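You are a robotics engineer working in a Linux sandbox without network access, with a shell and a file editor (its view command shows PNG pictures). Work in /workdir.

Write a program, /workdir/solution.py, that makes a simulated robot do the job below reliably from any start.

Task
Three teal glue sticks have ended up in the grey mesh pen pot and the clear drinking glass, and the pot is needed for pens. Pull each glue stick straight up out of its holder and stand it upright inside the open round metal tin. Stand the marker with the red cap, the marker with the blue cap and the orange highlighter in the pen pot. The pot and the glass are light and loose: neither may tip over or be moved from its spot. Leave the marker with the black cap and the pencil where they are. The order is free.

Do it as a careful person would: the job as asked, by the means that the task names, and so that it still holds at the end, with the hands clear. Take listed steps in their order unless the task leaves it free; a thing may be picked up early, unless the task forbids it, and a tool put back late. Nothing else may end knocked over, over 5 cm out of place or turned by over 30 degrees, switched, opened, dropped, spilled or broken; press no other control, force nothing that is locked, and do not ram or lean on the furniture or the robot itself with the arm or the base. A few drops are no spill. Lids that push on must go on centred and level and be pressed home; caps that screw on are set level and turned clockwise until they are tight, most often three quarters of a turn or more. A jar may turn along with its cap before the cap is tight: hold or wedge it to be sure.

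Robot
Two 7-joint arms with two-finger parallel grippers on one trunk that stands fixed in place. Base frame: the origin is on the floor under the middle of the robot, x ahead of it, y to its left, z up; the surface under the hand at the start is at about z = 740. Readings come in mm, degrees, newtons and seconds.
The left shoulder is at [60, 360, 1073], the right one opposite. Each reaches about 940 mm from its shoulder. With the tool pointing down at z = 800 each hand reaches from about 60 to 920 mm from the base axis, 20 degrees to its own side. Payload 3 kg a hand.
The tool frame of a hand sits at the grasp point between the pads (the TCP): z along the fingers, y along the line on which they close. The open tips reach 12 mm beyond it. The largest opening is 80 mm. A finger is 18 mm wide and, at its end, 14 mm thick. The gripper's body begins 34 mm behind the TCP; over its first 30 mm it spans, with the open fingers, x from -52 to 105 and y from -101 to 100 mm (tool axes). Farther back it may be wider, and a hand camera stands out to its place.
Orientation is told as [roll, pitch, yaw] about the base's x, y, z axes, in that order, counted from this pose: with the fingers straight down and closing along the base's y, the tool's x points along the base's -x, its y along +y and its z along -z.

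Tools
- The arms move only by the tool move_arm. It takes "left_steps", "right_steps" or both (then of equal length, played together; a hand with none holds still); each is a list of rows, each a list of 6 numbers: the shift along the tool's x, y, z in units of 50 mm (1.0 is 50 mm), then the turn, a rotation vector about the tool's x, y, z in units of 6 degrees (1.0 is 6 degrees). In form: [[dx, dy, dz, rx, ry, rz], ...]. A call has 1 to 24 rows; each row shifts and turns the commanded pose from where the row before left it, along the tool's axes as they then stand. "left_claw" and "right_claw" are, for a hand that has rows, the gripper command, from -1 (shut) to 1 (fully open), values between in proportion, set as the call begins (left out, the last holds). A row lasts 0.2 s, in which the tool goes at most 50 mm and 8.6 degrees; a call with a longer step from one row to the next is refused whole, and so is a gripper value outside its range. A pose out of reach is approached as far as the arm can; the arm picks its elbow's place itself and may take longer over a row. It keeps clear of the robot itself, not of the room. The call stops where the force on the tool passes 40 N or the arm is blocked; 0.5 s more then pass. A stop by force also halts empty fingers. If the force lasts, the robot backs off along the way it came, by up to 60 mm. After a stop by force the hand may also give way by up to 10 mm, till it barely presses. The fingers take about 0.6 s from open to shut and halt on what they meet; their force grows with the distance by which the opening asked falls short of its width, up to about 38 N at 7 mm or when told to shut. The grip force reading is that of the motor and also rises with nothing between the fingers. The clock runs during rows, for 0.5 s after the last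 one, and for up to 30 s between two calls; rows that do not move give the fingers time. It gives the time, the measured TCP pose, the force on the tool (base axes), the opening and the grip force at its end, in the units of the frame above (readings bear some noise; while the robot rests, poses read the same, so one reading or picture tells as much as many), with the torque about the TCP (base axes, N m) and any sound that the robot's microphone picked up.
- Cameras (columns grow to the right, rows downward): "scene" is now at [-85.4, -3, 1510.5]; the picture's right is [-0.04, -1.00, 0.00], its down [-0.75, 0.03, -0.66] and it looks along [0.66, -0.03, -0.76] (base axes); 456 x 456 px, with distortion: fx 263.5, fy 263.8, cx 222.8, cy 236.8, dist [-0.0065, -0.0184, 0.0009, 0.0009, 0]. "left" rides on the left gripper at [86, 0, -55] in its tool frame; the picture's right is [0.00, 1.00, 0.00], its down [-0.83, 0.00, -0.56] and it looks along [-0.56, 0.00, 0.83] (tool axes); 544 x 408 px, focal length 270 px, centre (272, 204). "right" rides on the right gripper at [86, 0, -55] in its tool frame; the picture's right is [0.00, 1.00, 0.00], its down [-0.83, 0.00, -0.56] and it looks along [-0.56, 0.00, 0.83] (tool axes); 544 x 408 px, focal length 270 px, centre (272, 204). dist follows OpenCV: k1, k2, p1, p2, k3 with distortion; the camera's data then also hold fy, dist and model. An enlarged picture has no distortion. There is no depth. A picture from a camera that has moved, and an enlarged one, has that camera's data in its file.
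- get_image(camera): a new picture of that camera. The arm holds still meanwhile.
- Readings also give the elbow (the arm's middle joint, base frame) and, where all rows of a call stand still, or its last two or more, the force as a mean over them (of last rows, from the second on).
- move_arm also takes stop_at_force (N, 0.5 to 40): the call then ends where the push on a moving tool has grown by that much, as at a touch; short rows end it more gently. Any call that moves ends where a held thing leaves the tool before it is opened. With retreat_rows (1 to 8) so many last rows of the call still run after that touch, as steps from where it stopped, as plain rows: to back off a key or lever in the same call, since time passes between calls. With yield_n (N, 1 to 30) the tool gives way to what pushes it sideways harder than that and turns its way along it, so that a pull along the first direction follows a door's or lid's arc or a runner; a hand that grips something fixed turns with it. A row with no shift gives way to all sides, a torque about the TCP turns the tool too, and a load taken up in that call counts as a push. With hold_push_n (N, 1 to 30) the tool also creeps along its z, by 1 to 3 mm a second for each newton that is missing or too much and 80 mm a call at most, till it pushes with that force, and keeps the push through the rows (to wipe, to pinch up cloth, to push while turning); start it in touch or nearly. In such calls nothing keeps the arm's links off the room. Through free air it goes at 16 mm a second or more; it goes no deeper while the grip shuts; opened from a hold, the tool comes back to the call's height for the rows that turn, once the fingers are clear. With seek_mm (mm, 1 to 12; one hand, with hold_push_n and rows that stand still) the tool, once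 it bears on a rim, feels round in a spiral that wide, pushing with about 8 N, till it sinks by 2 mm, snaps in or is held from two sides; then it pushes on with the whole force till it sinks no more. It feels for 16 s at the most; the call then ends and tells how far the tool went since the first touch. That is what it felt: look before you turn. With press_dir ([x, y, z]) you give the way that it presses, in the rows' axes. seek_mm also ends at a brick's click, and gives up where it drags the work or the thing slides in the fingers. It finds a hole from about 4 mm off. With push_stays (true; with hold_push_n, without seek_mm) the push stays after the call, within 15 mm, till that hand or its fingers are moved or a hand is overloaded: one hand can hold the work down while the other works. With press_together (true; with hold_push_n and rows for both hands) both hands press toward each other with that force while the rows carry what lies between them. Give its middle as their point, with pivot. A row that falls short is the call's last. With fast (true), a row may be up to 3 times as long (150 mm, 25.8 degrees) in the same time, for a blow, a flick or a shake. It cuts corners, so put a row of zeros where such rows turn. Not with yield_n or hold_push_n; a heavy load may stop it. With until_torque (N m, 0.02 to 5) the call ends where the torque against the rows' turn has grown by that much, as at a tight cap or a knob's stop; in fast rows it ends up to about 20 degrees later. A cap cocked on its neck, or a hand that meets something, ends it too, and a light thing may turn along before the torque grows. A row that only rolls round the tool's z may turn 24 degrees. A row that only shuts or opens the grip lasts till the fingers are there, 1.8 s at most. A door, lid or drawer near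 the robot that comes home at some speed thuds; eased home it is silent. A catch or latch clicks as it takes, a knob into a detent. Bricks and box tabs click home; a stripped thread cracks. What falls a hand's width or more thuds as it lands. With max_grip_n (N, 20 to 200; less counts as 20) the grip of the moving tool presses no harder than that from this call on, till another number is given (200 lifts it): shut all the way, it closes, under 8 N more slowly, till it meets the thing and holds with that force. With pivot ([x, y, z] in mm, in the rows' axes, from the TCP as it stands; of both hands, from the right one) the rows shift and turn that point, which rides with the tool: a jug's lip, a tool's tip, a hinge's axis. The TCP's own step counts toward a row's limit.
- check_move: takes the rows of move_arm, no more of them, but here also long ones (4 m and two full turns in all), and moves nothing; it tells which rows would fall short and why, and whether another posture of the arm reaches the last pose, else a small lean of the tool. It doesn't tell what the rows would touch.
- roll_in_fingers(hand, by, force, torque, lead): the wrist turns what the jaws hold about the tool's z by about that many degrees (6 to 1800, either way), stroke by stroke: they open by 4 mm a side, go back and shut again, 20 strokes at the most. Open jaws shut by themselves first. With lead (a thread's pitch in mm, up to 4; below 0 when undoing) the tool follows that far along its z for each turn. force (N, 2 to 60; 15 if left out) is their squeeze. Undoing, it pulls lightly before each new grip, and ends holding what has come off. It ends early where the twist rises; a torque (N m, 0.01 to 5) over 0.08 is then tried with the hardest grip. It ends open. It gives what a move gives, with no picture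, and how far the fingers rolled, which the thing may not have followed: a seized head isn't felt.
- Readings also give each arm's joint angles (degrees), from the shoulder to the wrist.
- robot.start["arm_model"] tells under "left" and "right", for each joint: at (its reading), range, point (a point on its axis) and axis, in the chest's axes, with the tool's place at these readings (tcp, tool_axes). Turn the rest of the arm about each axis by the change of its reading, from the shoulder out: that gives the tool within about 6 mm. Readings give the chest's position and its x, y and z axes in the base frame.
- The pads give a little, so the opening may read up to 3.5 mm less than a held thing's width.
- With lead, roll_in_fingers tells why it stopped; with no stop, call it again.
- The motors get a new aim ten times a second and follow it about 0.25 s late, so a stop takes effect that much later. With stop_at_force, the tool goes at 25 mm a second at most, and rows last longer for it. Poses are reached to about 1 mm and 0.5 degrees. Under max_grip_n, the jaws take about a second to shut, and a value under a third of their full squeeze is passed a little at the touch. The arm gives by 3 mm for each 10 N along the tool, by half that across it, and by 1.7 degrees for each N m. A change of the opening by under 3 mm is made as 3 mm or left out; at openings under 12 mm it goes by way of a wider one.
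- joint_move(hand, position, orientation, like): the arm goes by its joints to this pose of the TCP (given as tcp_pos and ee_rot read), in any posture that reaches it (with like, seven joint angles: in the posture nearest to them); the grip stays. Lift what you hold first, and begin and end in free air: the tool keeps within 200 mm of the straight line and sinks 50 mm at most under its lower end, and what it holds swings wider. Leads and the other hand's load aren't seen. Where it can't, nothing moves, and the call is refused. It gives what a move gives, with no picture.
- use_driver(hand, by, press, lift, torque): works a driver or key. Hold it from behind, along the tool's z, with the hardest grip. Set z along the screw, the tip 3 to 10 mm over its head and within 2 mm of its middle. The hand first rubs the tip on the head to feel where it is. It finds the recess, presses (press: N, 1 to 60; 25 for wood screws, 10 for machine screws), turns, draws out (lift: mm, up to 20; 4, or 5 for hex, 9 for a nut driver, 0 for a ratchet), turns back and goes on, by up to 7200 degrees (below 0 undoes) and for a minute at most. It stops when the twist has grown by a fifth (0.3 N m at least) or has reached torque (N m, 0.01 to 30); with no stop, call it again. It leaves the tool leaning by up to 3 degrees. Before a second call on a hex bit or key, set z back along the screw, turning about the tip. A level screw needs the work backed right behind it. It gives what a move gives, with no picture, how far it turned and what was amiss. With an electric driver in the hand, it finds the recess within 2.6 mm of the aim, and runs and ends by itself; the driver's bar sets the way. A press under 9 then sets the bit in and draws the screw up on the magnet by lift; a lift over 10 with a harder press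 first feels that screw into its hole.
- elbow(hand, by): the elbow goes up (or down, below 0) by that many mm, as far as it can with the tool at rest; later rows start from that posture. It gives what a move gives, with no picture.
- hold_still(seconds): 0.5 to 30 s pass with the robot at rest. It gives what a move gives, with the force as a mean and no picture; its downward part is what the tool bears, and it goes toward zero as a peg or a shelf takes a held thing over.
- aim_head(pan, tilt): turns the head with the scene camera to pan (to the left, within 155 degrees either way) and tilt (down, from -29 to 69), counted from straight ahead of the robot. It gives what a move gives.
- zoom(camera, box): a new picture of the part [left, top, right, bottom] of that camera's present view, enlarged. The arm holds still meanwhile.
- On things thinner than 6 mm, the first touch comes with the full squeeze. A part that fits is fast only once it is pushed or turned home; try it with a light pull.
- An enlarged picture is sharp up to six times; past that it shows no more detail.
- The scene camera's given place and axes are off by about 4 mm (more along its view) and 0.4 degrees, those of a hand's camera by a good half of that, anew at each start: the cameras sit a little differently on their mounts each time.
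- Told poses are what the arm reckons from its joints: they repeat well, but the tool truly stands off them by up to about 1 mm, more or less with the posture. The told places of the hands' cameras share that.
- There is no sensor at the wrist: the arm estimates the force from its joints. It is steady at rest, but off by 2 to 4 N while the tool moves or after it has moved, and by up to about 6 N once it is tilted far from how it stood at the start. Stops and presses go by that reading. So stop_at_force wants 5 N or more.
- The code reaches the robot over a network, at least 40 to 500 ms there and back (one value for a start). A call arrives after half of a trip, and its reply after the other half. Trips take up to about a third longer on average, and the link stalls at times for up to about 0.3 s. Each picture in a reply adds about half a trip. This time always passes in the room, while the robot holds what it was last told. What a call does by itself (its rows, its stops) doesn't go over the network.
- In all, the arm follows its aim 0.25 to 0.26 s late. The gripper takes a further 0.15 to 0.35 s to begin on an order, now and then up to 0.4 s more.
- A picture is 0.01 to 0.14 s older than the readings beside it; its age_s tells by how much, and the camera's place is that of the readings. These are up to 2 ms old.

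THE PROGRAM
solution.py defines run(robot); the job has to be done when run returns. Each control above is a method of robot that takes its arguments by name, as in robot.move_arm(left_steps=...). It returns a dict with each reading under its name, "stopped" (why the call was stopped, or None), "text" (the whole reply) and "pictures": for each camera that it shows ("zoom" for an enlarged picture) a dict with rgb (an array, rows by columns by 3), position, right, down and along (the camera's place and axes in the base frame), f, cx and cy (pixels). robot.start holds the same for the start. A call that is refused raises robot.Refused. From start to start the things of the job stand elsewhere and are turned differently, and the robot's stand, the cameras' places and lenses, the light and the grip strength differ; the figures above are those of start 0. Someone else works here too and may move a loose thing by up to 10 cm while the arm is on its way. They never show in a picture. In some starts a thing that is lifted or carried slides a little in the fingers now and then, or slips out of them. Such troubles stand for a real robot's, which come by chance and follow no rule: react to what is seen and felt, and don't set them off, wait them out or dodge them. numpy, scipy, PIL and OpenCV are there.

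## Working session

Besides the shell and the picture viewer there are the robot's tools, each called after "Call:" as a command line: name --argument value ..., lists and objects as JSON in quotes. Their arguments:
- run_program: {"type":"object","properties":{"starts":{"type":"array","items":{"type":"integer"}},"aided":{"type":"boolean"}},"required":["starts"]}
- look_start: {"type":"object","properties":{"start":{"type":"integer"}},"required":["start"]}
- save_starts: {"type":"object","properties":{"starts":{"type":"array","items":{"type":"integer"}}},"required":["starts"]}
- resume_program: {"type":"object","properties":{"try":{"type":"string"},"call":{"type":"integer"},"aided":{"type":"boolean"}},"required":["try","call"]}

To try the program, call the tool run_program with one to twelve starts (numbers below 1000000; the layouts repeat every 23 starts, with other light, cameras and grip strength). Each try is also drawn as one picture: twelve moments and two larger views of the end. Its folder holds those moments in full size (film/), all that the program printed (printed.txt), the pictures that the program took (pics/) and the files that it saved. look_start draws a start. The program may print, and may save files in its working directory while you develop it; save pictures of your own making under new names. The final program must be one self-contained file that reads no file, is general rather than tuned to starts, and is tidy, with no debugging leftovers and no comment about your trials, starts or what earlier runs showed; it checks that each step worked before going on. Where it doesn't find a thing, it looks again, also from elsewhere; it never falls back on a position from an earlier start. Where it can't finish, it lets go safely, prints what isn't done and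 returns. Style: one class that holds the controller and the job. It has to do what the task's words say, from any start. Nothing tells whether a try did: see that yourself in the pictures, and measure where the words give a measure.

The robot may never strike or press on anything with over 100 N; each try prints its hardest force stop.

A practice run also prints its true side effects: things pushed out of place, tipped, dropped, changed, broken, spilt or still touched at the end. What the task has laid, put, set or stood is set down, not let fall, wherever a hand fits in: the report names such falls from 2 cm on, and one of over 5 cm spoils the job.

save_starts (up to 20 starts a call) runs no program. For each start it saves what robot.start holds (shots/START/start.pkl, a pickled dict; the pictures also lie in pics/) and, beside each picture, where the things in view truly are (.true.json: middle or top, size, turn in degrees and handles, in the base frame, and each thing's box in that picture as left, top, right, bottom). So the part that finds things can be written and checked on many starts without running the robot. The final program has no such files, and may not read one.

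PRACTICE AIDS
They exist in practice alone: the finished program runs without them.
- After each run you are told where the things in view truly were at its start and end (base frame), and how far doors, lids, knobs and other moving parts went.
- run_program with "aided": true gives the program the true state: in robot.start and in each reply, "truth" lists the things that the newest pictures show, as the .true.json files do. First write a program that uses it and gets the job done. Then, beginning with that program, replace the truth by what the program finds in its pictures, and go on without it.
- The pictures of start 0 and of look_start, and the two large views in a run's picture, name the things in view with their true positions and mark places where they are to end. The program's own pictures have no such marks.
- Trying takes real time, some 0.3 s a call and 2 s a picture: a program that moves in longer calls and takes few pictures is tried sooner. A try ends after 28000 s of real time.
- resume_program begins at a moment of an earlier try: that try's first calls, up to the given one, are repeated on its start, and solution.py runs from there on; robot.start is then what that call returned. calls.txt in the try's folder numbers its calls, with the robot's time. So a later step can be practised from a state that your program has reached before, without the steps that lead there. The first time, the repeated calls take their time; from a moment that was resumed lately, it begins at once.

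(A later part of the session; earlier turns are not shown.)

```bash
cd /workdir; grep -n -B7 -A3 "Looking" runs/015_start15/log.txt | cut -c1-170; grep -n -B5 "Looking" runs/015_start21/log.txt | cut -c1-170; grep -h "held\|joint_move\|lowered" runs/015_start{2,21,15}/log.txt | grep -v "^#.*off \[.*, 0\.[0-9]\]" | cut -c1-210
```

```text
76-#150 t218    lowered off [0.8, -0.2, -2.2] q [-16, 61, 44, 85, 27, 56, -115]
77-#152 t222 inspect right pot
78-     pot [690.4, 0.3] q0.63 d1.2 e [0.4, 0.3]
79-       ? pot red [681.0, -21.0, 812.0] el90 az0 q0.53 e[-2.4, -0.1, 0.5] t90/114
80-     plan ('left', [568.2, 297.8, 755.9], 'yaw -84 pitch 30 open 40.6 gap 12.0 cost 0.8') 0.0s
81-#159 t235 FETCH high[563.0, 349.0, 748.0] el0 az96 q0.84 e[-1.1, 1.5, 0.3] t0/96
82-     refit high[563.0, 349.0, 748.0] el0 az96 q0.00
83:Looking again: the highlighter is not where it was.
84-#162 t242 SURVEY
85-       ? None blue[627.0, 378.0, 749.0] el0 az112 q0.82 e[-1.5, 0.7, -0.3] t0/113
86-       ? None high[578.0, 408.0, 748.0] el0 az95 q0.85 e[-0.8, 1.9, -0.7] t0/95
--
98-#186 t281 FETCH high[578.0, 408.0, 748.0] el0 az95 q0.85 e[-0.8, 1.9, -0.7] t0/95
99-     refit high[579.0, 406.0, 748.0] el0 az95 q0.90 e[-0.4, -0.2, -0.7] t0/95
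100-     plan ('left', [583.1, 355.0, 755.9], 'yaw -85 pitch 30 open 28.6 gap 6.0 cost 0.9') 0.0s
101-     refit high[579.0, 406.0, 748.0] el0 az95 q0.91 e[-0.4, 0.4, -0.7] t0/95
102-     plan ('left', [574.2, 457.3, 755.9], 'yaw 95 pitch 30 open 28.6 gap 6.0 cost 0.9') 0.0s
103-     refit high[578.0, 406.0, 748.0] el0 az95 q0.89 e[-0.6, -0.1, -0.7] t0/95
104-     plan ('left', [582.8, 355.1, 755.9], 'yaw -85 pitch 30 open 28.6 gap 6.0 cost 0.9') 0.0s
105:Looking again: the highlighter shows differently at each look.
106-#198 t311 SURVEY
107-     weak pot [689.9, -1.0] 0.42
108-     weak glass [680.5, -351.1] 0.40
64-       ? tin glue[713.0, -231.0, 792.0] el90 az0 q0.48 e[-0.5, -1.5, 0.5] t0/-60
65-       ? tin glue[712.0, -171.0, 792.0] el90 az0 q0.47 e[0.2, -1.0, 0.5] t0/-70
66-     plan ('right', [584.3, -110.8, 755.5], 'yaw 86 pitch 22 open 41.4 gap 8.8 cost 1.6') 0.0s
67-#117 t168 FETCH red [581.0, -159.0, 749.0] el0 az86 q0.78 e[-1.3, -1.1, -0.3] t0/86
68-     refit red [581.0, -159.0, 749.0] el0 az86 q0.19
69:Looking again: the red marker is not where it was.
#32 t38    lowered off [-0.2, 0.5, -0.2] q [21, 51, 6, 77, -6, 52, 28]
     held glue[697.0, -238.0, 918.0] el90 az0 e[0.5, -0.7, 0.1] t0/-80 fit [-0.0, -0.9, 0.4, 0.3, -0.0] q1.75 moved 1.0 -> glue[697.0, -238.0, 917.0] el90 az10 e[-0.2, -0.5, -0.8] t0/-80
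#47 t62    lowered off [0.8, 0.3, -0.8] q [8, 36, 4, 103, -3, 41, 3]
#65 t82    lowered off [-0.0, 0.5, -0.4] q [21, 54, 4, 70, -4, 56, 26]
     held glue[650.0, -210.0, 918.0] el90 az4 e[0.1, 0.1, 0.3] t0/-80 fit [0.2, -0.7, -0.0, 0.8, 0.0] q1.79 moved 0.8 -> glue[650.0, -210.0, 918.0] el90 az10 e[-0.1, 0.2, -0.5] t0/-80
#81 t103    lowered off [0.1, 0.2, -0.4] q [11, 30, 3, 115, -2, 36, 6]
#101 t126    lowered off [-0.1, 0.3, -0.5] q [2, 39, -6, 99, 6, 43, 23]
     held glue[648.0, -268.0, 918.0] el90 az40 e[-0.3, -1.3, 0.7] t0/-20 fit [0.2, -1.3, -0.5, 1.3, -0.0] q1.76 moved 1.4 -> glue[648.0, -268.0, 916.0] el90 az40 e[0.0, -1.1, -0.7] t0/-20
#117 t148    lowered off [0.0, -0.2, -0.9] q [5, 29, 4, 117, -4, 34, -29]
#137 t177    lowered off [-0.1, -0.4, -0.2] q [11, 49, 7, 95, 41, 39, 64]
     held high[734.0, -60.0, 929.0] el90 az-152 e[-0.1, 0.0, -0.5] t90/-144 fit [-0.1, -1.5, -0.0, 0.4, 1.6] q2.25 moved 1.5 -> high[734.0, -60.0, 928.0] el90 az-169 e[-0.2, -0.2, -1.8] t90/-144
#153 t208    lowered off [0.3, -0.0, -1.7] q [-14, 72, 57, 88, 17, 15, -94]
     held red [760.0, -43.0, 953.0] el-90 az152 e[-1.3, -0.4, 0.2] t90/-138 fit [1.1, -0.3, 0.1, 0.6, 1.4] q1.98 moved 2.0 -> red [760.0, -43.0, 953.0] el-89 az112 e[-1.3, 0.4, 0.2] t90/-138
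     held blue[727.0, -32.0, 968.0] el90 az110 e[0.7, -0.0, -1.5] t90/21 fit [0.8, 1.0, 0.0, 0.6, -0.0] q1.92 moved 1.8 -> blue[726.0, -31.0, 968.0] el89 az-70 e[0.5, 0.5, -0.5] t90/21
#213 t311    lowered off [0.1, 0.5, -0.0] q [-18, 68, 59, 96, 38, 4, -108]
     held glue[763.0, -200.0, 919.0] el90 az145 e[1.4, -1.7, -0.4] t0/-80 fit [-0.3, -1.8, 0.0, 1.9, -1.2] q1.60 moved 1.9 -> glue[764.0, -199.0, 917.0] el90 az177 e[1.6, -1.5, -2.2] t0/-80
#46 t69    lowered off [0.0, 0.2, -1.8] q [9, 48, 5, 81, -5, 51, 5]
     held glue[714.0, -172.0, 919.0] el90 az20 e[0.1, -1.7, -0.3] t0/-70 fit [0.5, -2.8, -2.4, 1.0, -0.0] q1.70 moved 3.8 -> glue[716.0, -171.0, 916.0] el89 az20 e[1.8, -0.8, -3.1] t0/-70
#77 t113    lowered off [0.3, 0.5, -2.7] q [11, 39, 6, 98, -6, 42, -1]
     held glue[714.0, -230.0, 918.0] el90 az-50 e[0.1, -2.0, 0.1] t1/-50 fit [0.2, -2.0, -2.0, 1.6, -0.6] q1.34 moved 3.8 -> glue[716.0, -229.0, 916.0] el89 az31 e[1.8, -0.9, -2.3] t1/-50
#110 t161    lowered off [0.7, -0.3, -2.8] q [6, 39, 6, 100, -6, 41, -15]
#149 t226    lowered off [0.1, -0.1, -0.1] q [5, 33, -3, 125, 64, 35, 41]
     held red [725.0, -37.0, 936.0] el-90 az23 e[1.7, -2.6, -0.8] t90/31 fit [-0.1, -0.1, 1.2, 1.9, -2.5] q2.00 moved 1.5 -> red [725.0, -35.0, 937.0] el-90 az32 e[2.4, -1.0, 0.3] t90/31
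#165 t260    lowered off [-0.1, -0.0, -0.3] q [-25, 68, 56, 111, -3, -22, -61]
     held blue[759.0, -49.0, 965.0] el-90 az43 e[-0.7, 0.1, -0.5] t90/2 fit [0.1, -1.7, 1.0, -0.7, -1.8] q1.93 moved 2.0 -> blue[759.0, -50.0, 967.0] el-90 az55 e[-1.0, -1.2, 1.3] t90/2
#198 t327    lowered off [0.2, -0.2, 1.2] q [-2, 72, 40, 60, 28, 54, -105]
#213 t353    lowered off [0.2, -0.2, -0.5] q [14, 66, -5, 60, -16, 76, -38]
     held high[718.0, -52.0, 960.0] el-90 az66 e[0.9, -0.1, 0.9] t90/126 fit [-0.3, -0.1, 0.0, 0.0, -1.3] q2.17 moved 0.5 -> high[718.0, -53.0, 960.0] el-90 az29 e[0.7, -0.6, 1.1] t90/126
#35 t46    lowered off [-0.1, 0.3, -0.4] q [23, 47, 9, 85, -9, 49, 35]
     held glue[644.0, -178.0, 918.0] el90 az0 e[0.6, 0.0, 0.3] t0/-70 fit [-0.1, -1.7, 0.4, -0.2, -0.0] q1.87 moved 1.8 -> glue[643.0, -178.0, 917.0] el90 az-160 e[0.2, 0.3, -1.3] t0/-70
#54 t76    lowered off [0.1, 0.0, -1.8] q [10, 32, 7, 112, -6, 37, 2]
#71 t97    lowered off [-0.1, 0.3, -0.4] q [24, 50, 7, 79, -6, 52, 33]
     held glue[594.0, -149.0, 919.0] el90 az-25 e[-0.3, 0.9, -0.4] t0/-70 fit [-0.0, -1.7, -1.0, 0.1, -0.0] q1.88 moved 1.9 -> glue[595.0, -149.0, 917.0] el90 az-35 e[0.6, 1.3, -2.2] t0/-70
#87 t120    lowered off [-0.3, 0.0, -1.8] q [15, 25, 6, 123, -5, 32, 5]
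     held glue[595.0, -207.0, 919.0] el90 az40 e[0.2, 0.3, -0.5] t1/-50 fit [-0.3, -1.2, -0.4, 0.6, -0.7] q1.70 moved 1.4 -> glue[596.0, -207.0, 917.0] el90 az40 e[0.5, 0.5, -1.5] t1/-50
#120 t164    lowered off [0.1, -0.1, -1.3] q [10, 25, 6, 126, -5, 30, -20]
     held red [682.0, -20.0, 938.0] el90 az-7 e[-0.9, 1.1, 0.1] t90/-162 fit [-0.1, -1.8, -0.0, 0.0, -0.0] q1.70 moved 1.8 -> red [682.0, -20.0, 936.0] el90 az5 e[-0.9, 1.3, -1.8] t90/-162
#150 t218    lowered off [0.8, -0.2, -2.2] q [-16, 61, 44, 85, 27, 56, -115]
#232 t365    lowered off [0.2, -0.4, -0.3] q [-16, 34, -1, 122, 49, 41, 37]
     held high[713.0, 3.0, 962.0] el90 az-153 e[0.2, 0.7, -1.1] t90/-165 fit [-0.8, -0.3, -0.0, -0.9, 0.9] q2.30 moved 1.7 -> high[713.0, 2.0, 961.0] el89 az105 e[0.4, -0.2, -1.8] t90/-165
```

```bash
cd /workdir/dev; ls; cat build.sh; sed -n 1,420p main.py
```

```text
base.py
build.sh
calls.py
colours.py
fingers.py
harness.py
load.py
main.py
main_011.py
measure.py
measure2.py
mont.py
t1.py
t2.py
t3.py
test_plan.py
test_see.py
#!/bin/sh
cd /workdir
if [ "$1" = final ]; then cp dev/main.py solution.py; else cat dev/main.py dev/harness.py > solution.py; fi
python3 -m pyflakes solution.py 2>/dev/null; python3 -c "import ast;ast.parse(open('solution.py').read())"; wc -l solution.py
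"""Stand the glue sticks in the tin and the three pens in the pen pot.

Lengths are in mm and angles in degrees. Glue sticks and pens are "rods": banded
cylinders whose outlines are fitted to the pictures of the hand cameras. The pot,
the glass and the tin are "holders". A hand's pose is (position, yaw, pitch); its
fingers always close along a level line.
"""
from itertools import cycle, product
from types import SimpleNamespace as Record

import cv2
import numpy as np
from scipy.spatial.transform import Rotation

UP = np.array([0.0, 0.0, 1.0])
DESK = 740.0
DESK_RGB = np.array([184.0, 160.0, 102.0])      # the desk top in neutral light
WORK_AREA = np.array([[380, -620], [1080, 680]])  # the part of the desk that is mapped
CELL = 2                                        # mm per cell of that map
CLUTTER_TOP = DESK + 200                        # dark, bulky things are taken to be this tall

SIDE = {"left": 1, "right": -1}
OTHER = {"left": "right", "right": "left"}
SHOULDER = np.array([60.0, 360.0, 1073.0])      # the left one; the right one is mirrored
UPPER_ARM, FOREARM = 326.6, 392.8
WRIST = np.array([88.0, 207.0])                 # the wrist lies so far beside and behind the TCP
REACH = 705.0                                   # from the shoulder to the wrist
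WRIST_TURN = (-200, 112)                        # range of the last joint
PARKING = np.array([480.0, 390.0, 1100.0])      # where the left hand waits
PLAIN_POSTURE = [4, -23, 0, 120, 0, 80, 0]      # joint angles with the elbow up
CAMERA_PLACE = np.array([86.0, 0.0, -55.0])     # tool frame
CAMERA_AXES = np.array([[0, -0.827, -0.5625], [1, 0, 0], [0, -0.5625, 0.827]])
PICTURE = np.array([544, 408])
PAD = np.array([0.0, 0.0, 3.0])                 # middle of the finger pads, tool frame
TOUCH = 6.0                                     # N
HOVER = 55.0                                    # height over a grasp for the last look
ROUNDS = 20                                     # so often the job is taken up again
# The hands' places for the wide views: x, outer y, inner y, z. One set is used after another.
VANTAGES = [(500, 330, 110, 1080), (580, 400, 130, 1090), (440, 300, 90, 1050)]

# Rods are stood on a ring round the middle, by choice at the bearings of the slots, one after
# another. A holder counts as seen from a score of "sure" on.
HOLDERS = {
    "tin": Record(bore=76.0, radius=80.0, height=70.0, floor=4.0, sure=0.35,
                  ring=33.0, slots=(0, 120, 240)),
    "pot": Record(bore=36.0, radius=40.0, height=98.0, floor=4.0, sure=0.28,
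                  ring=21.5, slots=(245, 5, 125)),
    "glass": Record(bore=35.5, radius=39.5, height=92.0, floor=12.0, sure=0.15),
}
# A band is (from, to, radius, coloured or white), counted from the tail to the cap's end.
MARKER = dict(length=135.0, radius=8.7, tip=7.0, grip=19.0, count=1, home="pot",
              bands=[(0, 8, 8.4, True), (8, 87.5, 8.4, False), (90, 135, 8.5, True)])
RODS = {
    "glue stick": Record(colour="teal", length=97.0, radius=12.3, tip=10.6, grip=13.0, count=3,
                         home="tin", bands=[(0, 59, 12.0, False), (59, 97, 11.8, True)]),
    "red marker": Record(colour="red", **MARKER),
    "blue marker": Record(colour="blue", **MARKER),
    "highlighter": Record(colour="orange", length=122.0, radius=8.3, tip=6.6, grip=10.0, count=1,
                          home="pot", bands=[(0, 8.5, 8.0, False), (8.5, 78.3, 8.0, True),
                                             (81, 122, 8.3, True)]),
}


def unit(vectors):
    return vectors / np.maximum(np.linalg.norm(vectors, axis=-1, keepdims=True), 1e-9)


def ramp(values, low, high):
    return np.clip((values - low) / (high - low), 0, 1)


def heading(degrees):
    """Level unit vectors at these bearings."""
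    angle = np.radians(degrees)
    return np.stack([np.cos(angle), np.sin(angle), 0 * angle], -1)


def bearing(vector):
    return np.degrees(np.arctan2(vector[1], vector[0]))


def tool_axes(yaw, pitch, roll=0.0):
    """The tool's axes as columns, in the base frame."""
    angles = np.stack(np.broadcast_arrays(roll, pitch, yaw), -1)
    return Rotation.from_euler("xyz", angles, degrees=True).as_matrix() * [-1, 1, -1]


def corner_distance(a, b):
    """Signed distance from a shape, given the distances beyond two of its square faces."""
    return np.hypot(np.maximum(a, 0), np.maximum(b, 0)) + np.minimum(np.maximum(a, b), 0)


def cylinder_points(start, end, radius):
    """Points on the two end circles of a cylinder."""
    axis = unit(end - start)
    u = unit(np.cross(axis, np.eye(3)[np.argmin(abs(axis))]))
    ring = radius * heading(np.arange(0, 360, 20.0)) @ np.array([u, np.cross(axis, u), axis])
    return np.concatenate([start + ring, end + ring])


def finger_points(opening):
    """Points on the two fingers' surfaces in the tool frame, as [finger, point, xyz]."""
    sections = [(12, 6.5, 0, 14.1), (9, 8.75, 0, 14.1), (5, 8.75, 0, 14.1), (0, 8.75, 0, 14.1),
                (-6, 8.75, 0, 14.1), (-10, 9.3, 9, 16.8), (-14, 9.6, 11, 19.4),
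                (-19, 10, 12, 22.5), (-24, 10.5, 11, 25), (-30, 10.5, 11, 25)]
    finger = np.array([(x, opening / 2 + y, z) for z, half, inner, outer in sections
                       for x in (-half, 0, half) for y in np.linspace(inner, outer, 4)])
    return np.array([finger, finger * [1, -1, 1]])


def hand_spheres():
    """Rows of (x, y, z, radius) that enclose the hand behind the fingers, with a margin."""
    body = [(x, y, z, 18) for x in (-11, 11) for y in range(-90, 91, 15) for z in (-47, -67, -87)]
    box = [(-38, y, z, 20) for y in (-5, 5) for z in (-58, -70)]
    camera = [(90, 0, -65, 27), (60, 0, -82, 15), (35, 0, -95, 15)]
    flange = [(0, 0, z, 55) for z in (-130, -170, -210, -250)]
    lugs = [(0, y, -125, 33) for y in (-75, 75)]
    return np.array(body + box + camera + flange + lugs, float)


def arm_shape(hand, positions, axes):
    """The wrist's place, distance from the shoulder, bend and turn at tool poses, elbow up."""
    shoulder, along = SHOULDER * [1, SIDE[hand], 1], axes[..., 2]
    flange = positions - WRIST[1] * along
    forearm = unit(flange - shoulder)
    for _ in range(3):
        wrist = flange - WRIST[0] * unit(forearm - (forearm * along).sum(-1, keepdims=True) * along)
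        length = np.linalg.norm(wrist - shoulder, axis=-1, keepdims=True)
        cosine = (FOREARM ** 2 + length ** 2 - UPPER_ARM ** 2) / (2 * FOREARM * length)
        dip = np.arccos(np.minimum(cosine, 1)) + 0.21 - np.arcsin((wrist - shoulder)[..., 2:] / length)
        forearm = unit((wrist - shoulder) * [1, 1, 0]) * np.cos(dip) - UP * np.sin(dip)
    x, y, z = np.moveaxis((forearm[..., None] * axes).sum(-2), -1, 0)
    return Record(wrist=wrist, length=length[..., 0], bend=np.degrees(np.arccos(np.clip(z, -1, 1))),
                  turn=SIDE[hand] * np.degrees(np.arctan2(-y, -x)))


def within_reach(hand, position, yaw=0.0):
    """A pose with the fingers down that the arm can take, as near as may be to this one."""
    outward = unit((position - SHOULDER * [1, SIDE[hand], 1]) * [1, 1, 0])
    places = position - np.arange(0, 300, 5.0)[:, None] * outward
    place = places[np.argmax(arm_shape(hand, places, tool_axes(0, 0)).length < REACH - 20)]
    turn = np.clip(SIDE[hand] * (yaw - bearing(outward)), WRIST_TURN[0] + 5, WRIST_TURN[1] - 5)
    return place, bearing(outward) + SIDE[hand] * turn, 0.0


class DeskJob:
    """The controller, the things as last seen, and the job."""

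    def __init__(self, robot):
        self.robot = robot
        self.state = robot.start
        self.random = np.random.default_rng(0)
        self.aim = {}        # hand -> commanded pose
        self.cameras = {}    # hand -> colour gains and error of its place
        self.holders = {}    # name -> holder, once found
        self.rods = []       # the rods that rest somewhere
        self.held = None     # the rod in a hand, in that tool's frame
        self.desk = None     # map of the desk: distances from its edge and from clutter
        self.outlines = {}
        self.vantages = cycle(VANTAGES)
        self.placed = {name: [] for name in RODS}   # where rods were set down in their holders
        self.failures = []   # the names of rods, once for each failed try at moving one
        self.start_poses = {hand: self.measured(hand) for hand in SIDE}
        for hand in SIDE:
            self.adopt_pose(hand)

    # ------------------------------------------------------------------ motion

    def measured(self, hand):
        roll, pitch, yaw = self.state[hand + "_ee_rot"]
        return np.array(self.state[hand + "_tcp_pos"], float), tool_axes(yaw, pitch, roll)

    def opening(self, hand):
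        return self.state[hand + "_grip_width"]

    def holds(self, hand):
        return self.held is not None and self.held.hand == hand

    def adopt_pose(self, hand):
        """Take the measured pose as the commanded one, keeping count of whole turns."""
        position, axes = self.measured(hand)
        _, pitch, yaw = self.state[hand + "_ee_rot"]
        if hand in self.aim:
            yaw += 360 * round((self.aim[hand].yaw - yaw) / 360)
        self.aim[hand] = Record(position=position, axes=axes, yaw=yaw, pitch=pitch)

    def plan_rows(self, hand, goals, step, turn):
        """Rows from the commanded pose through the goals, each with the pose it leads to."""
        last, plan = self.aim[hand], []
        for position, yaw, pitch in goals:
            start = np.array([*last.position, last.yaw, last.pitch])
            change = np.array([*position, yaw, pitch]) - start
            count = max(np.linalg.norm(change[:3]) / step, np.linalg.norm(change[3:]) / turn, 1)
            for part in np.linspace(0, 1, int(np.ceil(count)) + 1)[1:]:
                pose = start + part * change
                aim = Record(position=pose[:3], axes=tool_axes(*pose[3:]), yaw=pose[3], pitch=pose[4])
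                shift = (aim.position - last.position) @ last.axes
                twist = Rotation.from_matrix(last.axes.T @ aim.axes).as_rotvec(degrees=True)
                plan.append(([*(shift / 50).tolist(), *(twist / 6).tolist()], aim))
                last = aim
        return plan

    def command(self, hand, rows, **options):
        """Run rows; notices when the held rod is gone."""
        self.state = self.robot.move_arm(**{hand + "_steps": rows}, **options)
        held = self.held
        if self.holds(hand) and self.opening(hand) < held.kind.radius:
            self.held = None
            self.adopt_pose(hand)
            raise RuntimeError(f"the {held.name} left the fingers")

    def move(self, hand, goals, speed=None, guard=None):
        """Go through the goals. With a guard (N), returns False where a touch ends the move."""
        step, turn = (24, 6) if self.holds(hand) else (44, 7.5)
        plan = self.plan_rows(hand, goals, speed * 0.2 if speed else step, turn)
        plan.append(([0.0] * 6, plan[-1][1]))
        options = {"stop_at_force": guard} if guard else {}
        for first in range(0, len(plan), 24):
            rows, aims = zip(*plan[first:first + 24])
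            self.command(hand, list(rows), **options)
            position, axes = self.measured(hand)
            stopped = self.state["stopped"]
            if stopped or np.linalg.norm(position - aims[-1].position) > 5 \
                    or np.linalg.norm(axes - aims[-1].axes) > 0.06:
                self.aim[hand] = min((self.aim[hand], *aims), key=lambda aim: np.linalg.norm(
                    aim.position - position) + 100 * np.linalg.norm(aim.axes - axes))
                self.adopt_pose(hand)
                if stopped and guard:
                    return False
                raise RuntimeError(f"the {hand} hand fell short: {stopped or 'out of reach'}")
            self.aim[hand] = aims[-1]
        return True

    def shift(self, hand, position, **options):
        """Go straight to a position without turning."""
        aim = self.aim[hand]
        return self.move(hand, [(position, aim.yaw, aim.pitch)], **options)

    def settle(self, hand):
        """Work off what is left between the commanded and the measured position."""
        aim = self.aim[hand]
        for _ in range(3):
            error = aim.position - self.measured(hand)[0]
            if np.linalg.norm(error[:2]) < 0.55 and abs(error[2]) < 0.9:
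                break
            self.command(hand, [[*(0.8 * error @ aim.axes / 50).tolist(), 0, 0, 0], [0] * 6])

    def set_opening(self, hand, width):
        """Small changes go by way of a wider opening, as the gripper would skip them."""
        change = abs(width - self.opening(hand))
        for aim in [] if change < 0.7 else [width] if change > 4 else [width + 9, width]:
            self.command(hand, [[0] * 6], **{hand + "_claw": min(aim / 40 - 1, 1.0)})

    def cruise_height(self, hand, goal):
        """TCP height at which the hand and what it holds pass over all things to a goal."""
        tops = [DESK + (140 if any(map(self.missing, RODS)) else 110)]
        tops += [end[2] for rod in self.rods for end in self.ends(rod)]
        way = np.linspace(self.aim[hand].position, goal, 8)
        if self.desk and self.map_value("clutter", way).min() < 130:
            tops.append(CLUTTER_TOP)
        if self.holds(hand):
            return max(tops) + 20 + max(np.linalg.norm(end) for end in self.ends(self.held))
        return max(tops) + 85

    def route(self, hand, position, yaw, pitch):
        """Goals that lead to a pose from above; wide turns are made with the fingers down."""
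        aim = self.aim[hand]
        if np.linalg.norm((position - aim.position)[:2]) < 12 \
                and np.hypot(yaw - aim.yaw, pitch - aim.pitch) < 8:
            return [(position, yaw, pitch)]
        start, end = aim.position.copy(), np.array(position, float)
        height = self.cruise_height(hand, end)
        start[2], end[2] = max(start[2], height), max(end[2], height)
        goals = [(start, aim.yaw, aim.pitch)] if start[2] > aim.position[2] + 1 else []
        if abs(yaw - aim.yaw) > 40:
            goals += [within_reach(hand, start + part * (end - start), turn)
                      for part, turn in ((0.1, aim.yaw), (0.9, yaw))]
        goals.append((end, yaw, pitch))
        return goals + ([(position, yaw, pitch)] if end[2] > position[2] + 1 else [])

    def travel(self, hand, position, yaw=0.0, pitch=0.0):
        self.move(hand, self.route(hand, np.array(position, float), yaw, pitch))

    def rise(self, hand):
        """Go straight up to the cruise height."""
        position = self.aim[hand].position
        lift = self.cruise_height(hand, position) - position[2]
        if lift > 1:
            self.shift(hand, position + lift * UP, speed=80)

    def feel_down(self, hand, position):
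        """Go straight down to a position. Returns False at a touch that a slow second try confirms."""
        while not self.shift(hand, position, speed=100, guard=TOUCH):
            probe = np.append(position[:2], max(position[2], self.aim[hand].position[2] - 8))
            if not self.shift(hand, probe, speed=8, guard=TOUCH + 2):
                return False
        return True

    def lower(self, hand, position, beyond=0.0):
        """Feel down to a position, or by so much beyond it. Returns the height left at a touch."""
        self.settle(hand)
        if self.feel_down(hand, position + 5 * UP):
            self.settle(hand)
            self.shift(hand, position - beyond * UP, speed=6, guard=TOUCH)
        return self.measured(hand)[0][2] - position[2]

    def twisted(self, hand):
        """Whether the arm has wound away from its plain posture."""
        angles = self.state[hand + "_joint angles"]
        return abs(angles[2]) > 35 or abs(angles[4]) > 90 or angles[5] < 10

    def park(self, hand):
        """Take a hand to its own side, with the arm in its plain posture."""
        position = PARKING * [1, SIDE[hand], 1]
        if np.linalg.norm(self.aim[hand].position - position) > 10:
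            try:
                self.travel(hand, position)
            except RuntimeError:
                if self.aim[hand].position[2] < self.cruise_height(hand, position) + 20:
                    raise
        if self.twisted(hand) or np.linalg.norm(self.aim[hand].position - position) > 10:
            self.state = self.robot.joint_move(hand=hand, position=position.tolist(),
                                               orientation=[0, 0, 0], like=PLAIN_POSTURE)
            del self.aim[hand]
            self.adopt_pose(hand)

    def make_room_for(self, hand):
        self.park(OTHER[hand])

    def reaches(self, hand, goals):
        rows = [row for row, _ in self.plan_rows(hand, goals, 200, 45)]
        try:
            return "fall short" not in self.robot.check_move(**{hand + "_steps": rows})["text"]
        except self.robot.Refused:
            return False

    # ---------------------------------------------------------------- pictures

    @staticmethod
    def project(view, points):
        """Pixel columns and rows of points in the base frame."""
        local = (points - view.position) @ view.axes
        scale = view.f / np.maximum(local[..., 2], 1.0)
        return view.cx - 0.5 + scale * local[..., 0], view.cy - 0.5 + scale * local[..., 1]

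    def sample(self, view, image, points):
        """The image's values at a two-dimensional array of points; zero outside the picture."""
        u, v = self.project(view, points)
        return cv2.remap(image, u.astype(np.float32), v.astype(np.float32), cv2.INTER_LINEAR)

    @staticmethod
    def camera_of(picture, error=(0, 0, 0)):
        axes = np.column_stack([picture["right"], picture["down"], picture["along"]])
        return Record(position=picture["position"] + axes @ CAMERA_AXES.T @ error, axes=axes,
                      f=picture["f"], cx=picture["cx"], cy=picture["cy"])

    def climb(self, score, start, spread, rounds=12, size=120):
        """Search for the best score around a start by drawing ever closer samples."""
        best, middle = np.array(start, float), np.array(start, float)
        scale = np.diag(np.array(spread, float))
        for _ in range(rounds):
            trials = middle + self.random.standard_normal((size, len(scale))) @ scale
            trials[0] = best
            scores = score(trials)
            elite = trials[np.argsort(-scores)[:size // 8]]
            best, middle = elite[0], elite.mean(0)
            scale = np.vstack([1.1 * (elite - middle) / np.sqrt(len(elite)),
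                               0.35 * np.diag(np.linalg.norm(scale, axis=0))])
        return best, scores.max()

    def place_error(self, picture, pose):
        """How far a hand camera sits off its told place, from where it sees the open fingers.

        The black pads meet the grey fingers along two edges that show before any background.
        """
        grey = cv2.GaussianBlur(picture["rgb"].astype(np.float32).mean(2), (0, 0), 0.7)
        along = np.linspace(0, 1, 12)[:, None]
        edges = np.concatenate([[8.75, 49.6, -4] + along * [0, 0, 11],
                                [-6.5, 48.3, -5.5] + along * [13.5, 0, 0]])
        edges = np.concatenate([edges, edges * [1, -1, 1]])
        outward = np.sign(edges[:, 1:2]) * [0, 1, 0]
        view, (position, axes) = self.camera_of(picture), pose

        def contrast(errors, width):
            dark, light = (self.sample(view, grey, position + (points - errors[:, None]) @ axes.T)
                           for points in (edges - width * outward, edges + width * outward))
            return np.maximum(light - dark, -20).mean(1)

        grid = np.array(list(product(np.arange(-9.0, 9.5), repeat=3)))
        start = grid[np.argmax(contrast(grid, 1.0))]
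        return self.climb(lambda errors: contrast(errors, 0.4), start, [0.7] * 3)[0]

    def calibrate(self, hand, shots):
        """Learn a camera's place from the fingers, and its colour cast from the desk top."""
        pixels = np.concatenate([picture["rgb"][:270].reshape(-1, 3) for picture, _ in shots]) + 4.0
        yellow = np.log(pixels[:, 1] / pixels[:, 2])
        bright = pixels[:, 1] > 0.7 * np.percentile(pixels[:, 1], 80)
        desk = pixels[bright & (abs(yellow - np.median(yellow[bright])) < 0.12)]
        self.cameras[hand] = Record(gain=(DESK_RGB / np.median(desk, 0)).astype(np.float32),
                                    error=np.median([self.place_error(*shot) for shot in shots], 0))

    def make_view(self, hand, picture, pose, opening):
        """Turn a picture into maps of how strongly each pixel shows each colour."""
        camera = self.cameras[hand]
        view = self.camera_of(picture, camera.error)
        blur = 0.6 if view.f < 400 else 1.1
        rgb = (cv2.GaussianBlur(picture["rgb"].astype(np.float32), (0, 0), blur) + 4) * camera.gain
        red, blue = np.log(rgb[..., 0] / rgb[..., 1]), np.log(rgb[..., 2] / rgb[..., 1])
        view.light = np.log(rgb[..., 1] / np.float32(DESK_RGB[1]))
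        view.tones = np.dstack([view.light, red, blue])
        view.grey = ramp(np.hypot(red, blue), 0.42, 0.08)
        view.maps = {
            "teal": ramp(-red, 0.04, 0.26) * ramp(blue + 0.1 * red, 0.2, 0.08) * ramp(blue, -0.5, -0.3),
            "blue": ramp(blue, 0.08, 0.34) * ramp(blue + 0.6 * red, -0.1, 0.05),
            "red": ramp(red, 0.25, 0.65) * ramp(blue + 0.25 * red, -0.25, -0.05),
            "orange": ramp(red, 0.24, 0.45) * ramp(-blue, 0.15, 0.3),
            "white": view.grey * ramp(view.light, -1.5, -0.7),
            "desk": ramp(np.hypot(red - 0.14, blue + 0.45), 0.22, 0.12) * ramp(view.light, -1.3, -1),
        }
        view.seen = np.ones_like(red)
```

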